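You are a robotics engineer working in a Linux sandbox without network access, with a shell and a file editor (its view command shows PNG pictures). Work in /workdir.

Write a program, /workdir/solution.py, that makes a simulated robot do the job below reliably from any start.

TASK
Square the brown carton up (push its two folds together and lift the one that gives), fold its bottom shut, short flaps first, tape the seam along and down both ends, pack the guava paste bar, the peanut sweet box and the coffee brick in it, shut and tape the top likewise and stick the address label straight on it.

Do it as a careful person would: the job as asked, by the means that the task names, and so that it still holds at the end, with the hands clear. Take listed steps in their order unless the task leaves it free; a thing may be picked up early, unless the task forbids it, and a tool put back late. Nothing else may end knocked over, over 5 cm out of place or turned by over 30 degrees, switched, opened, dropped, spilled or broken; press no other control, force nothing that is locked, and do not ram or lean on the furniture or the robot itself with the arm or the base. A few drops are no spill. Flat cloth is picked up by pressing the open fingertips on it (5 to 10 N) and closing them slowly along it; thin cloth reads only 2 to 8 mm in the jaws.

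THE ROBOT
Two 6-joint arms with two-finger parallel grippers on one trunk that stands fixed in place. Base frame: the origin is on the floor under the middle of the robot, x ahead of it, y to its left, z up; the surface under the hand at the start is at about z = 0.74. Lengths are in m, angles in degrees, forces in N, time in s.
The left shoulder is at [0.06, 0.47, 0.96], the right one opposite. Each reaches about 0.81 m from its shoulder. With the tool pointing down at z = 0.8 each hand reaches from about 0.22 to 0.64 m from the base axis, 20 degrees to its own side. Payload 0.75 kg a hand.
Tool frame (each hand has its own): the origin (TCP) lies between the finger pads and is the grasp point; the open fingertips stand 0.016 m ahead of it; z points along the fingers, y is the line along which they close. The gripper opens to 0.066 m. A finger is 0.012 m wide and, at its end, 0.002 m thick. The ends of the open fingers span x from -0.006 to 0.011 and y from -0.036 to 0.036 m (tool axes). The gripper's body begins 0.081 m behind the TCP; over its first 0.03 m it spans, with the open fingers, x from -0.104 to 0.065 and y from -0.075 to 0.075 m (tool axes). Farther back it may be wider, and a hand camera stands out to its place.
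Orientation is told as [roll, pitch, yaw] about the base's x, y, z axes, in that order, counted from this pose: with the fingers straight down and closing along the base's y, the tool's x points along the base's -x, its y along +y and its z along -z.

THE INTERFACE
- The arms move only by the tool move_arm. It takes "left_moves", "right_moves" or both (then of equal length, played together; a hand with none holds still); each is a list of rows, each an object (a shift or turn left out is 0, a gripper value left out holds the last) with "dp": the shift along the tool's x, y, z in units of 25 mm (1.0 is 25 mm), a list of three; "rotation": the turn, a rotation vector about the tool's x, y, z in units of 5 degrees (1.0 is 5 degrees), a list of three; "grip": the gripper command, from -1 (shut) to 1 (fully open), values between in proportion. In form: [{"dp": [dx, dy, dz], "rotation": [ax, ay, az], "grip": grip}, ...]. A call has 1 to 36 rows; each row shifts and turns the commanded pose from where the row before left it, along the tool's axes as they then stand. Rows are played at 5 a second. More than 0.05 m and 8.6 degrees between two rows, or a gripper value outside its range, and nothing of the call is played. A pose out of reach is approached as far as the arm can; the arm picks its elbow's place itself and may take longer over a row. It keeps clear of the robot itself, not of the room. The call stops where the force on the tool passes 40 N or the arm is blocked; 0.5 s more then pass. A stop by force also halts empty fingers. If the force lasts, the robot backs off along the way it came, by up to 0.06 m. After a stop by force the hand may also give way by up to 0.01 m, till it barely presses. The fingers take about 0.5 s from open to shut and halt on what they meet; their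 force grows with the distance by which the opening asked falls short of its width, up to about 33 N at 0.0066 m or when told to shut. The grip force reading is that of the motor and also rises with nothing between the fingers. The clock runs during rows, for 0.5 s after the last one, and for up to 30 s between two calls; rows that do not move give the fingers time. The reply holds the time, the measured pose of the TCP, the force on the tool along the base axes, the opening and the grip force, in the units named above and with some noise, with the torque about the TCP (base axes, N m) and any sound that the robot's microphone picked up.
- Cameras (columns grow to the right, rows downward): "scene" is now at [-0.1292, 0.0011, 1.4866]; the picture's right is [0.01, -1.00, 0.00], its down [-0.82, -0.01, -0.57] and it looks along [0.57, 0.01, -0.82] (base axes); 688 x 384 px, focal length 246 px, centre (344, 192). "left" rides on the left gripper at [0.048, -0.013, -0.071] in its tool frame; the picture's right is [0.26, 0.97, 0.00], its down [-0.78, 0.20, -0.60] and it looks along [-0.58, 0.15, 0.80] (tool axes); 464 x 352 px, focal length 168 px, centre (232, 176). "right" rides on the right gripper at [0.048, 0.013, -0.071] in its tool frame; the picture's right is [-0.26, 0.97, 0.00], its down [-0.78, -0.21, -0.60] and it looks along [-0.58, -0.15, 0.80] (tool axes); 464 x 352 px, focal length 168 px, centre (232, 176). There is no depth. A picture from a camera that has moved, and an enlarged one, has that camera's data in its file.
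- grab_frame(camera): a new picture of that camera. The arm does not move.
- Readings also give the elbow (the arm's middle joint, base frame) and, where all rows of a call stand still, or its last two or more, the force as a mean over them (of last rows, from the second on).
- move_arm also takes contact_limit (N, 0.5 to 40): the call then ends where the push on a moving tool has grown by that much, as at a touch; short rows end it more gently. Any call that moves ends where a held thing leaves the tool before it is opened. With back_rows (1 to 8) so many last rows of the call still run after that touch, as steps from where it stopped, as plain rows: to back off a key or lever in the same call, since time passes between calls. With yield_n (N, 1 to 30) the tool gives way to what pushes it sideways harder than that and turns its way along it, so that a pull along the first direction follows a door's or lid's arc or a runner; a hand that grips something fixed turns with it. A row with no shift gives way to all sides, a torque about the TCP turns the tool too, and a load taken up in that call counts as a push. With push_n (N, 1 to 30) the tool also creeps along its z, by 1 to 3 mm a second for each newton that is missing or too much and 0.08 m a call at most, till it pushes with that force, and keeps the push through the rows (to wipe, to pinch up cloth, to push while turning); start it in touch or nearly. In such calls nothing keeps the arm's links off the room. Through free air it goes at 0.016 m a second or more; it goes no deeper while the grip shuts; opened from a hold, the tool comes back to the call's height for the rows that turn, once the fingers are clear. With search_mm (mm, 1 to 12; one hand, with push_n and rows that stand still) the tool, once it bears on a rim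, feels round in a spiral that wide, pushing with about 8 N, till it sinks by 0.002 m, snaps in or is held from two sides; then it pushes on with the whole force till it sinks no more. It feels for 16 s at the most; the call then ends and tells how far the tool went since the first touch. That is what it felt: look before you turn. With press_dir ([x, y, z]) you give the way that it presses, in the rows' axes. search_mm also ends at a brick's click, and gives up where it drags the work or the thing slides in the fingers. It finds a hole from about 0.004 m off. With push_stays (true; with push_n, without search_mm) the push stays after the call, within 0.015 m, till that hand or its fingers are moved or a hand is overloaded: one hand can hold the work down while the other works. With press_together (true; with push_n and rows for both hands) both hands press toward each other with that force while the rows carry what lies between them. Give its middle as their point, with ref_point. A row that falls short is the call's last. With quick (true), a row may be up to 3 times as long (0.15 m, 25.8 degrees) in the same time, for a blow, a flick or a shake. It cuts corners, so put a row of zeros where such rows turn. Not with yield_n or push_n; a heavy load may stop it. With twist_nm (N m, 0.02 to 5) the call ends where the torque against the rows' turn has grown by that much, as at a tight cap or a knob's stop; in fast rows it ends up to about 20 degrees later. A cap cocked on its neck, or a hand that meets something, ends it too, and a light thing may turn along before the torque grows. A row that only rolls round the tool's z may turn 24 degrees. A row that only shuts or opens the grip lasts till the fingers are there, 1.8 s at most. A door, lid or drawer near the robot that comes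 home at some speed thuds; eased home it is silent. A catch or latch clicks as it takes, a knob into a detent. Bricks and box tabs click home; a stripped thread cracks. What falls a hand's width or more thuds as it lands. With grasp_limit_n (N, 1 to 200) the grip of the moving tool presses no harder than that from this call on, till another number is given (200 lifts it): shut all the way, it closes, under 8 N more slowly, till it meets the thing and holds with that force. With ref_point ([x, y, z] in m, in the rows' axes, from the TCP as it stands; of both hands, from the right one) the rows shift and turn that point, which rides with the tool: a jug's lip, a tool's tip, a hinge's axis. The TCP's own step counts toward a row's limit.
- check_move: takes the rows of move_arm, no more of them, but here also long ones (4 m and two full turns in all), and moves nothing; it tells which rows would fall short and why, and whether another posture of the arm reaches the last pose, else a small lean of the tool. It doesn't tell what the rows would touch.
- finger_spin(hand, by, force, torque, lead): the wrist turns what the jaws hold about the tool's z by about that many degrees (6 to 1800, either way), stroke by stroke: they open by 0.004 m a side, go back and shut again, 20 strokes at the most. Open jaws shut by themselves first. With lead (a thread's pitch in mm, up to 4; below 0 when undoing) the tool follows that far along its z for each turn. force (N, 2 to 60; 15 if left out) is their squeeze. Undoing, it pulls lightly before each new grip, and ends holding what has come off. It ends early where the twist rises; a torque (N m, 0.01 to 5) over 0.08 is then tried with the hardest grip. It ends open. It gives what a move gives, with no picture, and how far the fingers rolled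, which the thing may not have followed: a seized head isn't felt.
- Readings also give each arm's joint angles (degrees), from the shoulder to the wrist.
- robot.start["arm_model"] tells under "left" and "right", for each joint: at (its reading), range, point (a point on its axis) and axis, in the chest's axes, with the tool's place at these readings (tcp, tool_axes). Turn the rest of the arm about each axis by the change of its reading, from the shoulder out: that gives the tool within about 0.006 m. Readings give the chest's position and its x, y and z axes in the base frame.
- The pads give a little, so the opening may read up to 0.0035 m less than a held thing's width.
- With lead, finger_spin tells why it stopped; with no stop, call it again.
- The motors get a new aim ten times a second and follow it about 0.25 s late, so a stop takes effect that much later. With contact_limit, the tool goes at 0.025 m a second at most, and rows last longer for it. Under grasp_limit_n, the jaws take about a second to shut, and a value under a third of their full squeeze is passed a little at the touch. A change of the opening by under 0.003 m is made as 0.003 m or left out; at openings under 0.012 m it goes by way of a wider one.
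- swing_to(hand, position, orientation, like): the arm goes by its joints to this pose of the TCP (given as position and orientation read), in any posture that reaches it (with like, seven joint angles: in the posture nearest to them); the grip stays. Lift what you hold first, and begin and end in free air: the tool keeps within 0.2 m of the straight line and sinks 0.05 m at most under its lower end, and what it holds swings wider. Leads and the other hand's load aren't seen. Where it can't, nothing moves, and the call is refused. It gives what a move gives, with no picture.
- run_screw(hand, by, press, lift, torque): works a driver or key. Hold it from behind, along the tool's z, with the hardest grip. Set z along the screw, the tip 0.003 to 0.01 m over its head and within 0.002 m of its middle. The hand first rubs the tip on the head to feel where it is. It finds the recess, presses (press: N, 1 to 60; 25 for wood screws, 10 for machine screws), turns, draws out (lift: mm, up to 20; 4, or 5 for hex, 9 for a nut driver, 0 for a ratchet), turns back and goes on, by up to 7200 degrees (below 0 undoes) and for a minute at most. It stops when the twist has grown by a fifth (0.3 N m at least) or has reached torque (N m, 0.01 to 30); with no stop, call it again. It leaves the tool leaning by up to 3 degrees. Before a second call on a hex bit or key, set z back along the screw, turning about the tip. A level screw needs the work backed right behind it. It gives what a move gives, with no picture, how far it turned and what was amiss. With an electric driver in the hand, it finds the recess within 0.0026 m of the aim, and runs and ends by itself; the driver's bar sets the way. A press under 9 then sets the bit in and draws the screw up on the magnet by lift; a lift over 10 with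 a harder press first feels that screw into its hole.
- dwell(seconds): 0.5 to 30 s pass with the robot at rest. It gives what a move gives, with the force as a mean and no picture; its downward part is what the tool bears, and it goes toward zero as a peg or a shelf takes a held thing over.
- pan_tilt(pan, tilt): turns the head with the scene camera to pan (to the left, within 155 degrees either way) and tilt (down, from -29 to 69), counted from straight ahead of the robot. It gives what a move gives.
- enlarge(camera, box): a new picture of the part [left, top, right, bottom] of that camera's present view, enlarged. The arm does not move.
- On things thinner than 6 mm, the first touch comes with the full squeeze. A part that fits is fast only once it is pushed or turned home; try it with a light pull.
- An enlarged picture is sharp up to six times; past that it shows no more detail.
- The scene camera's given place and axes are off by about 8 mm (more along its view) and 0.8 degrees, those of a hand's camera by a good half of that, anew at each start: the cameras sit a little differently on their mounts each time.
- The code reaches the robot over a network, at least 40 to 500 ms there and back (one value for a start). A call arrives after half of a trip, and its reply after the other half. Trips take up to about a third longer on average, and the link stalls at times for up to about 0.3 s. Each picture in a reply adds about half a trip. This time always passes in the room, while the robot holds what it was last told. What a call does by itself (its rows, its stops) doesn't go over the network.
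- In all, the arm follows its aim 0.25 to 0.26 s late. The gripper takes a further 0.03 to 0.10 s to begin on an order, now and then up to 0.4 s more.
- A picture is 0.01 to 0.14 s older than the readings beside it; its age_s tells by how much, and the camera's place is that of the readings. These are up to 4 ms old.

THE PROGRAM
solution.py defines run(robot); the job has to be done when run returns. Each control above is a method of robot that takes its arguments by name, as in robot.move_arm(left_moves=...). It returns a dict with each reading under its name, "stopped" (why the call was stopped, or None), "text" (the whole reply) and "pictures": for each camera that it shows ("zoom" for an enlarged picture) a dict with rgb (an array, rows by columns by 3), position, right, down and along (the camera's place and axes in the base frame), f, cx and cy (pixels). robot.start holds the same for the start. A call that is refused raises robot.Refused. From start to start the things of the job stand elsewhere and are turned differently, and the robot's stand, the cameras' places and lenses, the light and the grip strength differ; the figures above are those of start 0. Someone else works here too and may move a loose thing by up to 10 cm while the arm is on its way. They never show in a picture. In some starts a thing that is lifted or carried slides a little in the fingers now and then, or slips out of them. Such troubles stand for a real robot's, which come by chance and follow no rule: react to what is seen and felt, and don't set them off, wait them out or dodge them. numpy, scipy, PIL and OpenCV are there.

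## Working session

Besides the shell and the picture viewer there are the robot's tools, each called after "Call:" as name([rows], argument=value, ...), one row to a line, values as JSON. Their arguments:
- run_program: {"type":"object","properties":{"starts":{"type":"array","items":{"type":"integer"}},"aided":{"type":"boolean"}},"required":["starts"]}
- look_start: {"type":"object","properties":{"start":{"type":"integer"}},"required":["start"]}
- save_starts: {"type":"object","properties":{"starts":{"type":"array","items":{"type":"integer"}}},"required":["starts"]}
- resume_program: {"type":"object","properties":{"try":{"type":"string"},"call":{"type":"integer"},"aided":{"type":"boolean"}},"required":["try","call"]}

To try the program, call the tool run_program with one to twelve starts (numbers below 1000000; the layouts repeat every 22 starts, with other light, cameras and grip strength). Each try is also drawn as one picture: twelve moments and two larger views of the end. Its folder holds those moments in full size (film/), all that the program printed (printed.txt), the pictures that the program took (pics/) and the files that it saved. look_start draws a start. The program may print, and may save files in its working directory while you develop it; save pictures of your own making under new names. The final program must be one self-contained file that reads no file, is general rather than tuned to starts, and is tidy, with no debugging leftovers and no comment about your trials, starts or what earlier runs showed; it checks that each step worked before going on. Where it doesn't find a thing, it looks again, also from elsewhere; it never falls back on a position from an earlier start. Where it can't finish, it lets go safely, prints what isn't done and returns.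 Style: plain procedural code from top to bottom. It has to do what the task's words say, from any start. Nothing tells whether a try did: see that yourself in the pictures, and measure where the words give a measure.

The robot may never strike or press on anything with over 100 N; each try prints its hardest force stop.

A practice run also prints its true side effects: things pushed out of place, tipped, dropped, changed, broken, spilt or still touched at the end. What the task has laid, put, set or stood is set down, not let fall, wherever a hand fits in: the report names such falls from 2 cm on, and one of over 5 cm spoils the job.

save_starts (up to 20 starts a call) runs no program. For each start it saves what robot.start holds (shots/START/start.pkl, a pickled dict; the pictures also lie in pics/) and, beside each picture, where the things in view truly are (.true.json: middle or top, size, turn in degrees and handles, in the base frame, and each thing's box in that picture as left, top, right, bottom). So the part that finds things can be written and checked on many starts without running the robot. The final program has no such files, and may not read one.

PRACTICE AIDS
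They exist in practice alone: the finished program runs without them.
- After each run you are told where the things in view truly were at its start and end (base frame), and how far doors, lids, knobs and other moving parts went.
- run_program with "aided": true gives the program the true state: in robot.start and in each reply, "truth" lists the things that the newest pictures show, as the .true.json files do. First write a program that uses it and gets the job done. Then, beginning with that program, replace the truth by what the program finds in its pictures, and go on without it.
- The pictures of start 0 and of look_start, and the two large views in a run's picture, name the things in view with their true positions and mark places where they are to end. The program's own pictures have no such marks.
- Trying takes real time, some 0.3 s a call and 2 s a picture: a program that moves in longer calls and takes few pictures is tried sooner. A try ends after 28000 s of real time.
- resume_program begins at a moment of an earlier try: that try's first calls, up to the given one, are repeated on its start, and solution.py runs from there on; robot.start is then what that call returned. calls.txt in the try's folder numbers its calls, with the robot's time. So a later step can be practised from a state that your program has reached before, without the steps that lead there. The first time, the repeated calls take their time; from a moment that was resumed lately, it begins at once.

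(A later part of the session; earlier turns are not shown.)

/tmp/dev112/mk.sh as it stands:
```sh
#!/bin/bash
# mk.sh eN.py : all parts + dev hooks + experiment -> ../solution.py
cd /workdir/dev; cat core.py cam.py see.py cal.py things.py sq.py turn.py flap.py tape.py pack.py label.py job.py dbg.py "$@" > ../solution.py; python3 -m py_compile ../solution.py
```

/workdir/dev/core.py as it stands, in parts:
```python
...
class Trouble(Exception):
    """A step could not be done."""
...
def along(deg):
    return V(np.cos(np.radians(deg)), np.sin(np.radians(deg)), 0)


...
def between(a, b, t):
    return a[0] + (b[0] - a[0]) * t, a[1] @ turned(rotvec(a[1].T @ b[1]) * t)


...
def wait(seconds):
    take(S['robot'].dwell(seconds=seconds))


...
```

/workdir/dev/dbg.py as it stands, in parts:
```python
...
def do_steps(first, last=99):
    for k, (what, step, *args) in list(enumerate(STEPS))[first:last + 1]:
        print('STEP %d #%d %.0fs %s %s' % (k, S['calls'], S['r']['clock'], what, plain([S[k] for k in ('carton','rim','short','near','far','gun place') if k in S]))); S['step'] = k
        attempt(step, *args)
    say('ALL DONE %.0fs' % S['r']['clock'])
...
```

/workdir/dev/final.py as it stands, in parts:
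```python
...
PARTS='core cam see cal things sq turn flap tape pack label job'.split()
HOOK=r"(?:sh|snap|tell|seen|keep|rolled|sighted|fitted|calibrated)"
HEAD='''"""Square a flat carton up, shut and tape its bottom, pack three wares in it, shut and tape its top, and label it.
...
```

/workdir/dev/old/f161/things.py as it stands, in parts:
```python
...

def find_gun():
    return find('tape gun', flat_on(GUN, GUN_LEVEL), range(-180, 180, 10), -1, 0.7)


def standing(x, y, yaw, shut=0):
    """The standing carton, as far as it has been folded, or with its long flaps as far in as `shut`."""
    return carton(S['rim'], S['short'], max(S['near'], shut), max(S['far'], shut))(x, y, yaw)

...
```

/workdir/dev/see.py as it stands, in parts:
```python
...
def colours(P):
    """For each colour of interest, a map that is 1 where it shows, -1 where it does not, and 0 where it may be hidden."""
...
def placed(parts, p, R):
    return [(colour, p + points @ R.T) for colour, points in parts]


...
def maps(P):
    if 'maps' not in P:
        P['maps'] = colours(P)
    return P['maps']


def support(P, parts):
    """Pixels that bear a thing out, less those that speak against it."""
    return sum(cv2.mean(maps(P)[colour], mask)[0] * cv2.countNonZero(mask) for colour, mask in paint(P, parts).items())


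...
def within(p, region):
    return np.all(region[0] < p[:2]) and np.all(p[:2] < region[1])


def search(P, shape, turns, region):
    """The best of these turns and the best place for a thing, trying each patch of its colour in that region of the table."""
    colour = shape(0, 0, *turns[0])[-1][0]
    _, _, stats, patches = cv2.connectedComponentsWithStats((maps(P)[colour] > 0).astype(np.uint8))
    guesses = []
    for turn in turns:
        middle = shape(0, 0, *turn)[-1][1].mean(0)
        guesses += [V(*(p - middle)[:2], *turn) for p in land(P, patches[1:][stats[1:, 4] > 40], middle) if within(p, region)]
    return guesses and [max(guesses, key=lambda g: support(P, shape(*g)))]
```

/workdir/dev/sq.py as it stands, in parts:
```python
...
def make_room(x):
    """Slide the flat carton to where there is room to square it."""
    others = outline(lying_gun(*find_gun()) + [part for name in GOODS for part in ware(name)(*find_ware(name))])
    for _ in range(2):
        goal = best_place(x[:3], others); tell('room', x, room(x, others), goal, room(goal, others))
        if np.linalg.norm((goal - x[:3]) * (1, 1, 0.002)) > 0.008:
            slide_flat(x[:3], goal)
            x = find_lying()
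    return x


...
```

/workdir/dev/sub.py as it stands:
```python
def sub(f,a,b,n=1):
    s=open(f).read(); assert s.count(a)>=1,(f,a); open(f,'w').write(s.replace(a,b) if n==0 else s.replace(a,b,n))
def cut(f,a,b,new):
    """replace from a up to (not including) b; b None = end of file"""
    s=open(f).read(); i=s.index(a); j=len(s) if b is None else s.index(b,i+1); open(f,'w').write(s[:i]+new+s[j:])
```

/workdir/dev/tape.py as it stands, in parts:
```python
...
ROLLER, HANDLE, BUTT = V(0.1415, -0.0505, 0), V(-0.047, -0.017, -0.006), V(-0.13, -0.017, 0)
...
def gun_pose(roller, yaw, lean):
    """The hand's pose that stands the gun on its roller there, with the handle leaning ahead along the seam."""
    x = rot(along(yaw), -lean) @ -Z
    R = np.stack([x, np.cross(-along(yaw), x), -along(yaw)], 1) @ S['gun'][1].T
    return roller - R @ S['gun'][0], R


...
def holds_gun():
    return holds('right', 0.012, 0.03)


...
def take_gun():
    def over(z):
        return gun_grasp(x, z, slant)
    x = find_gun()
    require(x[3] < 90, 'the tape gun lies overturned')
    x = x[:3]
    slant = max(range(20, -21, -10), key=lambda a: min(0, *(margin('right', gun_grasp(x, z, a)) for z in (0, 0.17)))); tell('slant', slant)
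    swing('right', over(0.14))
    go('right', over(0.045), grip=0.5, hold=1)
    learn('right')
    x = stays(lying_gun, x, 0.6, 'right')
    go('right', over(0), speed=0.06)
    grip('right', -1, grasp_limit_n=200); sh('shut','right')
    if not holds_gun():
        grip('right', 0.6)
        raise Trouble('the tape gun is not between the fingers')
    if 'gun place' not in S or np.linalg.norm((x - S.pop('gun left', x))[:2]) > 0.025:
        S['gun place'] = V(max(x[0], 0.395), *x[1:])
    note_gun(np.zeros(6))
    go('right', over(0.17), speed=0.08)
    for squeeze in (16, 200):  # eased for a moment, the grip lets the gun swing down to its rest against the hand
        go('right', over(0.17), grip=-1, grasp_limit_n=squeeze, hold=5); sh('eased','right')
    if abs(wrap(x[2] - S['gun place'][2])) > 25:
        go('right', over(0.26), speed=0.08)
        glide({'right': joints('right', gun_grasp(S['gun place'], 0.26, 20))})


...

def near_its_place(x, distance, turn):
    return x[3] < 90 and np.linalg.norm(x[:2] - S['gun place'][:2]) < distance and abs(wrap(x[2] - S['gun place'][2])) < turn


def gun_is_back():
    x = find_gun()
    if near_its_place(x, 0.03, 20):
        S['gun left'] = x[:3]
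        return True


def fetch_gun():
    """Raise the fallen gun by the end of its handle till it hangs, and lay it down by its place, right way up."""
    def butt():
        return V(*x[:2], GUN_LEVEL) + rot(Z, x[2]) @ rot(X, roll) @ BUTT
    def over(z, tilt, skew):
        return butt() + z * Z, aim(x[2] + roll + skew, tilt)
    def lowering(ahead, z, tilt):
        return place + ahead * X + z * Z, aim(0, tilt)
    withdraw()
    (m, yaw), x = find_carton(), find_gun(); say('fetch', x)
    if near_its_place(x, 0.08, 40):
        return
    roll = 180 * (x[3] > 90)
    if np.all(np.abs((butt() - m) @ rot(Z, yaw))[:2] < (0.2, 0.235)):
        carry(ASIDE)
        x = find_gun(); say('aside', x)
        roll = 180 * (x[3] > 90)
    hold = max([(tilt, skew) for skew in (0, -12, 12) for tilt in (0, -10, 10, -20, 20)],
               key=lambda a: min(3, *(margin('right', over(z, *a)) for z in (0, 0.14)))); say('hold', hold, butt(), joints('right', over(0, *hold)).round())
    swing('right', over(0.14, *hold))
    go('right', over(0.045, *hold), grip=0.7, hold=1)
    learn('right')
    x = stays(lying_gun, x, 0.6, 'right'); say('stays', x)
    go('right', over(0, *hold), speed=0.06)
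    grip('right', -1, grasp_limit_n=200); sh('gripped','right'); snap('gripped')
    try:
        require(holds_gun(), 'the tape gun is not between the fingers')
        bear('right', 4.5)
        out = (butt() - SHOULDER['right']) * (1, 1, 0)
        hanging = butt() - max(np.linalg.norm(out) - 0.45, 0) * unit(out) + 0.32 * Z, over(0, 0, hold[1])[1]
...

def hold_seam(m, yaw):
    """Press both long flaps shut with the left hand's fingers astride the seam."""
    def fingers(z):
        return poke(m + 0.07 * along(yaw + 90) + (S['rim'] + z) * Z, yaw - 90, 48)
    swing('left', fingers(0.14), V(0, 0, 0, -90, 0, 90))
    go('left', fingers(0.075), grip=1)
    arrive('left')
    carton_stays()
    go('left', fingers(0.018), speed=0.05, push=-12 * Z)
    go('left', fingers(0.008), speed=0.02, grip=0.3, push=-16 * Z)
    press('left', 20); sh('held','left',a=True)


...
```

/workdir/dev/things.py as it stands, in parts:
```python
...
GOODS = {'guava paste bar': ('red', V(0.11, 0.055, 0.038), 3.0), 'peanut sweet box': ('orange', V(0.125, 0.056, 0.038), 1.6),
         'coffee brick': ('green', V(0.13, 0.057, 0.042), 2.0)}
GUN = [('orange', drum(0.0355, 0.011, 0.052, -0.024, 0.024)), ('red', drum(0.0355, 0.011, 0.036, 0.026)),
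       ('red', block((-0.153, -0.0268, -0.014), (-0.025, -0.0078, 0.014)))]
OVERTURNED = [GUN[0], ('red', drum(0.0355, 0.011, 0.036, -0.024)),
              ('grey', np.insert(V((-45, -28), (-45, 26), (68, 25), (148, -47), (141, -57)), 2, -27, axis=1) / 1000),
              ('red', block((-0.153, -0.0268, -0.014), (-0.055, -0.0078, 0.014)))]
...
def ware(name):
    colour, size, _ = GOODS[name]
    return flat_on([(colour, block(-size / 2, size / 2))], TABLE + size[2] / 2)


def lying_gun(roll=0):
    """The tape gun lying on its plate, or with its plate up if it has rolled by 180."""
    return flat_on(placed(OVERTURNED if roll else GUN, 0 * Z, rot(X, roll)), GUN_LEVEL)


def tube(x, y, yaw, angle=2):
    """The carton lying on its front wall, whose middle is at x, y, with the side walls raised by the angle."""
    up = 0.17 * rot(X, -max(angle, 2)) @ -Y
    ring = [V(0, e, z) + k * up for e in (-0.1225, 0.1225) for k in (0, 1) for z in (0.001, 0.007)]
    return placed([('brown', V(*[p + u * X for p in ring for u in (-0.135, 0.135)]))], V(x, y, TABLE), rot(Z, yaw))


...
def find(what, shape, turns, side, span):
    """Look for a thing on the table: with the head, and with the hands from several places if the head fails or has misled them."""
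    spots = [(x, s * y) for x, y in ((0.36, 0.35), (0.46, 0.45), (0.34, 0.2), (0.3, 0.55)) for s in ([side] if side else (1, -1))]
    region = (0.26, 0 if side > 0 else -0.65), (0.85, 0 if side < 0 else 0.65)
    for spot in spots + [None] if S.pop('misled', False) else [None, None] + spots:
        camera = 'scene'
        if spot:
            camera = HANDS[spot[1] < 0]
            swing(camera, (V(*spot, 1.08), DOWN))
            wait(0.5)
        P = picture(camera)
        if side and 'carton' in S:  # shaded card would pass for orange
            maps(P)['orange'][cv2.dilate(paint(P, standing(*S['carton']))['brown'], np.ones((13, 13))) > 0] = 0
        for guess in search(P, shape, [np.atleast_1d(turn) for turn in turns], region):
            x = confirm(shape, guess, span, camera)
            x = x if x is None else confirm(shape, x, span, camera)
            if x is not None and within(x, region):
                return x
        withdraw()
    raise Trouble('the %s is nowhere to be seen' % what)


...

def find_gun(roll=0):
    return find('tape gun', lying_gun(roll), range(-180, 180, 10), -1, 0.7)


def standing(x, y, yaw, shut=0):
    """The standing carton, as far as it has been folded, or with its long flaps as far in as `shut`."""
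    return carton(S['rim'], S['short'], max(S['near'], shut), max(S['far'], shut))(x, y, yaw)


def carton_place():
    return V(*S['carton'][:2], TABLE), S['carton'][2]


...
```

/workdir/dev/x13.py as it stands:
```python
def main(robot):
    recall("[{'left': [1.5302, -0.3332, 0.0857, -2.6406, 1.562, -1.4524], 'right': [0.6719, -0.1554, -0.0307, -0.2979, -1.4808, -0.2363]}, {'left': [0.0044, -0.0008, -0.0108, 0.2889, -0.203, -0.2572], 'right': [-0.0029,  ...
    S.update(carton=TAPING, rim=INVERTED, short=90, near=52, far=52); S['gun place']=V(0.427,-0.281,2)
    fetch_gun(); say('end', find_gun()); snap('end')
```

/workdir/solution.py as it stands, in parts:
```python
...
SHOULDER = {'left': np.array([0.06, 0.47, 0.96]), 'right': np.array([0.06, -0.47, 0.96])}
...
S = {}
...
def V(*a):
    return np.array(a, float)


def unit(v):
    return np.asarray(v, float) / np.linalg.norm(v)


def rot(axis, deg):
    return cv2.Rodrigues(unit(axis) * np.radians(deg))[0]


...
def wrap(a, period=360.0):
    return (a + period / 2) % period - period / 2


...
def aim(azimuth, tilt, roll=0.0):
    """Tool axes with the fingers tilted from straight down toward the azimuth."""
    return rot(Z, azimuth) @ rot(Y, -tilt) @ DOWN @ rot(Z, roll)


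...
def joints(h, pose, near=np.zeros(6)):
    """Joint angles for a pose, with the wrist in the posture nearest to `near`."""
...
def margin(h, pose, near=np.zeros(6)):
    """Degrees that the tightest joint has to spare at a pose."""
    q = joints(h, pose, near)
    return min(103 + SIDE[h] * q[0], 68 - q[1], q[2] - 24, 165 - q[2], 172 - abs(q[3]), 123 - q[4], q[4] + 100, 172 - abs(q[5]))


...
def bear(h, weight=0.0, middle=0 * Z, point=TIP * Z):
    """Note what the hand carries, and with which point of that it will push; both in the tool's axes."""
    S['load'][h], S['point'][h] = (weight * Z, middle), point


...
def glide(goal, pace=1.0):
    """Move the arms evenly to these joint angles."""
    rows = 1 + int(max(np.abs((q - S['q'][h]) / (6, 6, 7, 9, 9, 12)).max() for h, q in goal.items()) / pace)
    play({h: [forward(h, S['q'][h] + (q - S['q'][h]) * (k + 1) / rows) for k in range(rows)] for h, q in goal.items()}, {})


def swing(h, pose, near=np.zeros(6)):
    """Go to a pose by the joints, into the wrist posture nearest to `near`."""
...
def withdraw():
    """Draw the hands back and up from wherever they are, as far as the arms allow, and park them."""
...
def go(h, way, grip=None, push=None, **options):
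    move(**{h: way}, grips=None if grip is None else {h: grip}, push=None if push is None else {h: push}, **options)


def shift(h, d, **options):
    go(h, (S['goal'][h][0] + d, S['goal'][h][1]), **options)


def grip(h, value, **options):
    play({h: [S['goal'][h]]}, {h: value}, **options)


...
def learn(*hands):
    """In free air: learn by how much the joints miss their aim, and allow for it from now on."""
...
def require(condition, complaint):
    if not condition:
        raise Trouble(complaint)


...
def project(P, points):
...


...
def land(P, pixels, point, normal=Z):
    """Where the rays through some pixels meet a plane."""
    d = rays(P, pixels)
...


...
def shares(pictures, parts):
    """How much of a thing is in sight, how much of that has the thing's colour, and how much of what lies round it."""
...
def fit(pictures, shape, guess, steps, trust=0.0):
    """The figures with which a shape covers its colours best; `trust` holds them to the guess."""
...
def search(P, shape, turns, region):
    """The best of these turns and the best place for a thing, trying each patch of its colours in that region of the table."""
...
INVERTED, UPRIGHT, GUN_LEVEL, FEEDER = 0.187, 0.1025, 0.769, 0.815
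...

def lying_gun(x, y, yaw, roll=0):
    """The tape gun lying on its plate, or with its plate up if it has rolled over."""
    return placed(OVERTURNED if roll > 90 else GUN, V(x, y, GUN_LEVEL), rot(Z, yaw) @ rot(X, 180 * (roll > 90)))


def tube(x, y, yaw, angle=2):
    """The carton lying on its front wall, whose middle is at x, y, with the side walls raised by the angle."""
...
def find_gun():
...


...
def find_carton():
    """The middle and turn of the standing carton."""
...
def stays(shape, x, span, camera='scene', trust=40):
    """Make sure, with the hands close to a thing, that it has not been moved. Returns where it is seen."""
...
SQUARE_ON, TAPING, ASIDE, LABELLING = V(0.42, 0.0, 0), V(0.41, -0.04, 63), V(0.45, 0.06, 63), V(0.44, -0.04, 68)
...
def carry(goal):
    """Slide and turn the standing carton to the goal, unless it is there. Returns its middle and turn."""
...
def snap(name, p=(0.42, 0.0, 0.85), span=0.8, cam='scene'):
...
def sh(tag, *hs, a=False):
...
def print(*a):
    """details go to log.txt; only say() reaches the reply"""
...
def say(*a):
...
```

```bash
cd /workdir/dev
python3 - <<'E'
from sub import *
sub('sq.py','lying_gun(*find_gun())','lying_gun()(*find_gun())')
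sub('tape.py','''    x = find_gun()
    require(x[3] < 90, 'the tape gun lies overturned')
    x = x[:3]
''','''    x = find_gun()
''')
sub('tape.py',"x = stays(lying_gun, x, 0.6, 'right')\n    go('right', over(0), speed=0.06)","x = stays(lying_gun(), x, 0.6, 'right')\n    go('right', over(0), speed=0.06)")
cut('tape.py','def near_its_place(','def hold_seam(','''def near_its_place(x, distance, turn):
    return np.linalg.norm(x[:2] - S['gun place'][:2]) < distance and abs(wrap(x[2] - S['gun place'][2])) < turn


def gun_is_back():
    x = find_gun()
    if near_its_place(x, 0.03, 20):
        S['gun left'] = x
        return True


def find_fallen_gun():
    """The gun's place and turn, and its roll: 180 if it lies overturned."""
    with suppress(Trouble):
        return find_gun(), 0
    return find_gun(180), 180


def fetch_gun():
    """Raise the fallen gun by the end of its handle till it hangs, and lay it down by its place, right way up."""
    def butt():
        return V(*x[:2], GUN_LEVEL) + rot(Z, x[2]) @ rot(X, roll) @ BUTT
    def over(z, tilt, skew):
        return butt() + z * Z, aim(x[2] + roll + skew, tilt)
    def lowering(ahead, z, tilt):
        return V(0.29 + ahead, S['gun place'][1] + BUTT[1], GUN_LEVEL + z), aim(0, tilt)
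    withdraw()
    m, yaw = find_carton()
    x, roll = find_fallen_gun(); say('fetch', x, roll)
    if not roll and near_its_place(x, 0.08, 40):
        return
    if np.all(np.abs((butt() - m) @ rot(Z, yaw))[:2] < (0.2, 0.235)):
        carry(ASIDE)
        x = find_gun(roll); say('aside', x)
    hold = max([(tilt, skew) for skew in (0, -12, 12) for tilt in (0, -10, 10, -20, 20)],
               key=lambda a: min(3, *(margin('right', over(z, *a)) for z in (0, 0.14)))); say('hold', hold, butt(), joints('right', over(0, *hold)).round())
    swing('right', over(0.14, *hold))
    go('right', over(0.045, *hold), grip=0.7, hold=1)
    learn('right')
    x = stays(lying_gun(roll), x, 0.6, 'right')
    go('right', over(0, *hold), speed=0.06)
    grip('right', -1, grasp_limit_n=200); sh('gripped','right'); snap('gripped')
    try:
        require(holds_gun(), 'the tape gun is not between the fingers')
        bear('right', 4.5)
        out = (butt() - SHOULDER['right']) * (1, 1, 0)
        hanging = butt() - max(np.linalg.norm(out) - 0.45, 0) * unit(out) + 0.32 * Z, over(0, 0, hold[1])[1]
        go('right', [over(0.14, *hold), hanging], speed=0.08); sh('hanging','right'); snap('hanging')
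        glide({'right': joints('right', lowering(0.2, 0.32, 0))}, pace=0.5)
        go('right', lowering(0.24, 0.3, 55), turn=25); sh('tilted','right'); snap('tilted')
        require(holds_gun(), 'the tape gun has slipped out of the fingers')
        go('right', [lowering(*w) for w in ((0.14, 0.25, 45), (0.06, 0.18, 30), (0.015, 0.09, 12), (0, 0.012, 0))], speed=0.05)
        go('right', lowering(0, 0.012, 0), push_n=4, hold=6); sh('down','right'); snap('down')
    except Trouble:
        if holds_gun():
            shift('right', (GUN_LEVEL - S['goal']['right'][0][2]) * Z, speed=0.025, contact_limit=15)
        raise
    finally:
        bear('right')
        grip('right', 0.6)
    withdraw()
    require(near_its_place(find_gun(), 0.2, 40), 'the tape gun does not lie right way up')


''')
E
cat > k95.py <<'E'
import sys,json,glob; sys.path.insert(0,'/workdir')
import solution as so
from solution import *
def load(f):
    j=json.load(open(f[:-4]+'.json')); j['rgb']=cv2.imread(f)[...,::-1]
    return {'rgb':np.ascontiguousarray(j['rgb']),'f':j['f'],'middle':V(j['cx'],j['cy'])-0.5,'eye':V(*j['position']),'C':np.stack([j['right'],j['down'],j['along']],1)}
for f in sys.argv[1:]:
    P=load(f)
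    for roll in (0,180):
        g=search(P,lying_gun(roll),[np.atleast_1d(t) for t in range(-180,180,10)],((0.26,-0.65),(0.85,0)))
        if g:
            x=fit([P],lying_gun(roll),g[0],V(0.008,0.008,4))
            builtins.print(f[-14:],roll,g[0].round(3),x.round(3),np.round(shares([P],lying_gun(roll)(*x)),2))
        else: builtins.print(f[-14:],roll,None)
E
./mk.sh x13.py; python3 k95.py ../runs/166*/pics/*_scene.png ../runs/166*/pics/*_right.png
```

```text
/256_scene.png 0 [ 0.465 -0.095 30.   ] [ 0.505 -0.103 22.102] [0.68 0.06 0.  ]
/256_scene.png 180 [  0.305  -0.103 160.   ] [  0.31   -0.108 160.958] [0.86 0.26 0.07]
/258_scene.png 0 [ 0.465 -0.095 30.   ] [ 0.482 -0.095 24.444] [0.67 0.08 0.  ]
/258_scene.png 180 [  0.304  -0.103 160.   ] [  0.307  -0.106 161.56 ] [0.84 0.26 0.07]
/260_scene.png 0 [ 0.465 -0.095 30.   ] [ 0.54  -0.104 14.719] [0.7  0.07 0.  ]
/260_scene.png 180 [  0.304  -0.103 160.   ] [  0.314  -0.108 161.39 ] [0.86 0.26 0.07]
/296_scene.png 0 [ 0.454 -0.084 40.   ] [ 0.455 -0.081 39.264] [0.63 0.07 0.  ]
/296_scene.png 180 [ 0.487 -0.101 40.   ] [ 0.446 -0.124 35.97 ] [0.85 0.32 0.05]
/323_scene.png 0 [ 0.398 -0.286  0.   ] [ 0.4   -0.288 -0.921] [0.93 0.82 0.05]
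/323_scene.png 180 [   0.205   -0.286 -180.   ] [   0.192   -0.286 -179.421] [0.23 0.79 0.1 ]
/326_scene.png 0 [ 0.398 -0.286  0.   ] [ 0.4   -0.288 -0.754] [0.93 0.83 0.05]
/326_scene.png 180 [   0.205   -0.286 -180.   ] [   0.191   -0.274 -185.361] [0.23 0.73 0.1 ]
/255_right.png 0 None
/255_right.png 180 None
/264_right.png 0 [   0.225   -0.095 -180.   ] [   0.17    -0.095 -179.998] [0.97 0.9  0.  ]
/264_right.png 180 [   0.208   -0.079 -170.   ] [   0.206   -0.075 -171.495] [0.44 0.77 0.  ]
/269_right.png 0 None
/269_right.png 180 None
/275_right.png 0 [  0.198  -0.055 160.   ] [  0.178  -0.051 161.134] [0.99 1.   0.  ]
/275_right.png 180 [  0.379  -0.121 -20.   ] [  0.364  -0.112 -17.403] [0.67 0.82 0.01]
```

```bash
cd /workdir/dev
python3 - <<'E'
from sub import *
cut('see.py','def search(',None,'''def search(P, shape, turns, region):
    """The best of these turns and the best place for a thing in that region of the table, trying each patch of its colours."""
    patches, guesses = {'grey': np.zeros((0, 2))}, []
    for turn in turns:
        for colour, points in dict(shape(0, 0, *turn)).items():
            if colour not in patches:
                _, _, stats, middles = cv2.connectedComponentsWithStats((maps(P)[colour] > 0).astype(np.uint8))
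                patches[colour] = middles[1:][stats[1:, 4] > 40]
            guesses += [V(*p[:2], *turn) for p in land(P, patches[colour], points.mean(0)) - points.mean(0) if within(p, region)]
    return guesses and [max(guesses, key=lambda g: support(P, shape(*g)))]


def framed(P, parts):
    return all(within(project(P, points.mean(0)), (0, P['rgb'].shape[1::-1])) for _, points in parts)
''')
sub('things.py',"if x is not None and within(x, region):","if x is not None and within(x, region) and framed(P, shape(*x)):")
E
./mk.sh x13.py; python3 k95.py ../runs/166*/pics/*_scene.png ../runs/166*/pics/*_right.png
cat > k96.py <<'E'
"""old against new search on recorded scene pictures"""
import sys,json,glob,pickle,importlib.util,os; sys.path.insert(0,'/workdir')
from multiprocessing import Pool
import solution as so
from solution import *
cv2.setNumThreads(1)
sp=importlib.util.spec_from_file_location('old','/workdir/dev/old/f161/solution.py'); old=importlib.util.module_from_spec(sp); sp.loader.exec_module(old)
def load(f):
    j=json.load(open(f[:-4]+'.json')); j['rgb']=cv2.imread(f)[...,::-1]
    return {'rgb':np.ascontiguousarray(j['rgb']),'f':j['f'],'middle':V(j['cx'],j['cy'])-0.5,'eye':V(*j['position']),'C':np.stack([j['right'],j['down'],j['along']],1)}
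def one(f):
    P=load(f); out=[]
    for name,shape,turns,region in [('gun',lying_gun(),range(-180,180,10),((0.26,-0.65),(0.85,0)))]+[(n,ware(n),range(0,180,15),((0.26,0),(0.85,0.65))) for n in GOODS]:
        t=[np.atleast_1d(a) for a in turns]
        a,b=old.search(P,shape,t,region),search(P,shape,t,region)
        if bool(a)!=bool(b) or a and (np.linalg.norm((a[0]-b[0])[:2])>0.012 or abs(wrap(a[0][2]-b[0][2]))>11):
            out.append((f[8:],name,[(g[0].round(3),round(shares([P],shape(*g[0]))[1],2)) if g else None for g in (a,b)]))
    return out
if __name__=='__main__':
    fs=[f for r in sys.argv[1:] for f in sorted(glob.glob('../runs/%s*/pics/*_scene.png'%r))]
    builtins.print(len(fs))
    for o in Pool(os.cpu_count()).map(one,fs):
        for l in o:
            if any(g and g[1]>0.6 for g in l[2]): builtins.print(*l)
E
nproc; time python3 k96.py 161 154 | head -60
```

```text
/256_scene.png 0 [  0.33   -0.044 -20.   ] [  0.362  -0.069 -18.156] [0.68 0.42 0.07]
/256_scene.png 180 [  0.322  -0.097 -30.   ] [  0.363  -0.107 -19.608] [0.84 0.81 0.02]
/258_scene.png 0 [  0.329  -0.052 -20.   ] [  0.362  -0.065 -16.459] [0.66 0.42 0.05]
/258_scene.png 180 [  0.331  -0.09  -20.   ] [  0.363  -0.106 -19.802] [0.84 0.81 0.02]
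/260_scene.png 0 [  0.326  -0.059 -20.   ] [  0.357  -0.068 -18.87 ] [0.68 0.42 0.08]
/260_scene.png 180 [  0.328  -0.097 -20.   ] [  0.363  -0.106 -20.093] [0.84 0.82 0.03]
/296_scene.png 0 [  0.327  -0.046 -10.   ] [  0.361  -0.057 -11.144] [0.76 0.31 0.02]
/296_scene.png 180 [  0.328  -0.099 -20.   ] [  0.363  -0.105 -17.198] [0.9  0.91 0.01]
/323_scene.png 0 [ 0.398 -0.286  0.   ] [ 0.4   -0.288 -0.921] [0.93 0.82 0.05]
/323_scene.png 180 [ 0.413 -0.284 20.   ] [ 0.412 -0.283 19.316] [0.93 0.36 0.04]
/326_scene.png 0 [ 0.398 -0.286  0.   ] [ 0.4   -0.288 -0.754] [0.93 0.83 0.05]
/326_scene.png 180 [ 0.413 -0.284 20.   ] [ 0.413 -0.283 19.694] [0.93 0.36 0.04]
/255_right.png 0 [   0.63    -0.649 -120.   ] [   0.82    -0.884 -141.333] [0. 0. 0.]
/255_right.png 180 [ 0.601 -0.648 40.   ] [ 0.761 -0.736  4.72 ] [0.03 0.97 0.3 ]
/264_right.png 0 [  0.267  -0.    110.   ] [  0.223   0.039 120.984] [0.92 0.94 0.  ]
/264_right.png 180 [ 0.614 -0.002 40.   ] [ 0.623  0.06  28.912] [0.6  0.75 0.14]
/269_right.png 0 [   0.475   -0.023 -120.   ] [  0.417  -0.067 -95.749] [0.63 0.73 0.14]
/269_right.png 180 [   0.69    -0.006 -170.   ] [   0.715   -0.035 -161.524] [0.7  0.7  0.25]
/275_right.png 0 [  0.367  -0.113 -40.   ] [  0.361  -0.114 -42.043] [0.59 0.68 0.03]
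/275_right.png 180 [  0.379  -0.121 -20.   ] [  0.364  -0.112 -17.403] [0.67 0.82 0.01]
2
454
real	0m33.727s
user	1m0.897s
sys	0m3.490s
```

```bash
cd /workdir/dev; grep -n "find('" *.py | grep -v "^k[0-9]\|^e[0-9]\|^x[0-9]" | cut -c1-220
cat > k97.py <<'E'
import sys,time; sys.argv=sys.argv[:1]
exec(open('k95.py').read())
import glob
f4=lambda *x: lying_gun(180*(x[3]>90))(*x[:3])
for f in ['../runs/166_start5005/pics/324_zoom.png','../runs/166_start5005/pics/297_zoom.png']:
    P=load(f); g=V(0.398,-0.286,0,0) if '324' in f else V(0.328,-0.099,-20,180)
    t=time.process_time(); a=fit([P],lying_gun(g[3]),g[:3],V(0.008,0.008,4)); t1=time.process_time()
    b=fit([P],f4,g,V(0.008,0.008,4,8)); t2=time.process_time()
    builtins.print(a,t1-t,b,t2-t1)
E
python3 k97.py
```

```text
label.py:27:    x = find('label', flat_on(LABEL, FEEDER), range(-60, 61, 15), -1, 0.5)
sq.py:75:    return find('carton', tube, [(yaw, angle) for yaw in range(-45, 46, 15) for angle in (2, 30, 60, 90)], 0, 0.9)
things.py:86:    return find('tape gun', lying_gun(roll), range(-180, 180, 10), -1, 0.7)
things.py:102:        x = find('carton', standing, [(S['carton'][2] + turn, shut) for turn in range(-45, 46, 15) for shut in (0, 52, 90)], 0, 0.8)
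[ 0.4003 -0.289  -1.9898] 0.09408035999999997 [ 0.4003 -0.2893 -2.0861 10.08  ] 0.09496596999999996
[  0.3598  -0.108  -19.3602] 0.10980200000000007 [  0.3597  -0.1077 -19.2582 185.1216] 0.14707163999999995
```

```bash
cd /workdir/dev
python3 - <<'E'
from sub import *
sub('see.py','''    """The best of these turns and the best place for a thing in that region of the table, trying each patch of its colours."""''',
'''    """Guesses at a thing in that region of the table, from the patches of its colours: the best for each form that it may have."""''')
sub('see.py','''    return guesses and [max(guesses, key=lambda g: support(P, shape(*g)))]
''','''    best = {}
    for guess in sorted(guesses, key=lambda g: -support(P, shape(*g))):
        best.setdefault(tuple(guess[3:]), guess)
    return best.values()
''')
cut('things.py','def lying_gun(','def tube(','''def lying_gun(x, y, yaw, roll=0):
    """The tape gun lying on its plate, or with its plate up if it has rolled over."""
    return placed(OVERTURNED if roll > 90 else GUN, V(x, y, GUN_LEVEL), rot(Z, yaw) @ rot(X, 180 * (roll > 90)))


''')
cut('things.py','def find_gun(','def standing(','''def find_gun():
    """The place and turn of the tape gun, and its roll: 180 if it lies overturned, else 0."""
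    x = find('tape gun', lying_gun, [(yaw, roll) for yaw in range(-180, 180, 10) for roll in (0, 180)], -1, 0.7)
    return x[:3], 180 * (x[3] > 90)


''')
sub('sq.py','lying_gun()(*find_gun())','lying_gun(*find_gun()[0])')
sub('tape.py','''    x = find_gun()
    slant =''','''    x, roll = find_gun()
    require(not roll, 'the tape gun lies overturned')
    slant =''')
sub('tape.py',"stays(lying_gun(), x,","stays(lying_gun, x,")
cut('tape.py','def near_its_place(','def fetch_gun(','''def near_its_place(x, roll, distance, turn):
    return not roll and np.linalg.norm(x[:2] - S['gun place'][:2]) < distance and abs(wrap(x[2] - S['gun place'][2])) < turn


def gun_is_back():
    x, roll = find_gun()
    if near_its_place(x, roll, 0.03, 20):
        S['gun left'] = x
        return True


''')
sub('tape.py',"x, roll = find_fallen_gun()","x, roll = find_gun()")
sub('tape.py',"if not roll and near_its_place(x, 0.08, 40):","if near_its_place(x, roll, 0.08, 40):")
sub('tape.py',"x = find_gun(roll); say","x, roll = find_gun(); say")
sub('tape.py',"x = stays(lying_gun(roll), x, 0.6, 'right')","x = stays(lambda *y: lying_gun(*y, roll), x, 0.6, 'right')")
sub('tape.py',"near_its_place(find_gun(), 0.2, 40)","near_its_place(*find_gun(), 0.2, 40)")
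sub('final.py','(?:sh|snap|','(?:say|sh|snap|')
E
cat > x14.py <<'E'
def main(robot):
    """let the gun go on purpose, on its way to the carton or back"""
    import random
    rnd = random.Random(int(1e4 * robot.start['left_position'][0]))
    do_steps(0, 4)
    real = run_tape
    def dropping():
        globals()['run_tape'] = real
        (m, yaw), rim = carton_place(), S['rim']
        goal = gun_pose(m - 0.18 * along(yaw + 90) - 0.19 * along(yaw) + 0.192 * Z, yaw, 10)
        k = rnd.uniform(0.1, 1.0); say('drop at', round(k, 2), 'call', S['calls'])
        go('right', between(S['goal']['right'], goal, k), speed=0.12, turn=25)
        grip('right', 0.3); wait(1); snap('dropped'); say('dropped, call', S['calls'])
        raise Trouble('dropped')
    globals()['run_tape'] = dropping
    do_steps(5, 5); snap('end')
E
./mk.sh x14.py && echo ok; sed -n 70,85p sq.py
```

```text
ok
    return tip(fold + (0.0035 - under + up) * Z + (inward - out) * v + 0.034 * R[:, 1], R)


def find_lying():
    """The middle and turn of the lying carton, and how far it is open."""
    return find('carton', tube, [(yaw, angle) for yaw in range(-45, 46, 15) for angle in (2, 30, 60, 90)], 0, 0.9)


def make_room(x):
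    """Slide the flat carton to where there is room to square it."""
    others = outline(lying_gun(*find_gun()[0]) + [part for name in GOODS for part in ware(name)(*find_ware(name))])
    for _ in range(2):
        goal = best_place(x[:3], others); tell('room', x, room(x, others), goal, room(goal, others))
        if np.linalg.norm((goal - x[:3]) * (1, 1, 0.002)) > 0.008:
            slide_flat(x[:3], goal)
            x = find_lying()
```

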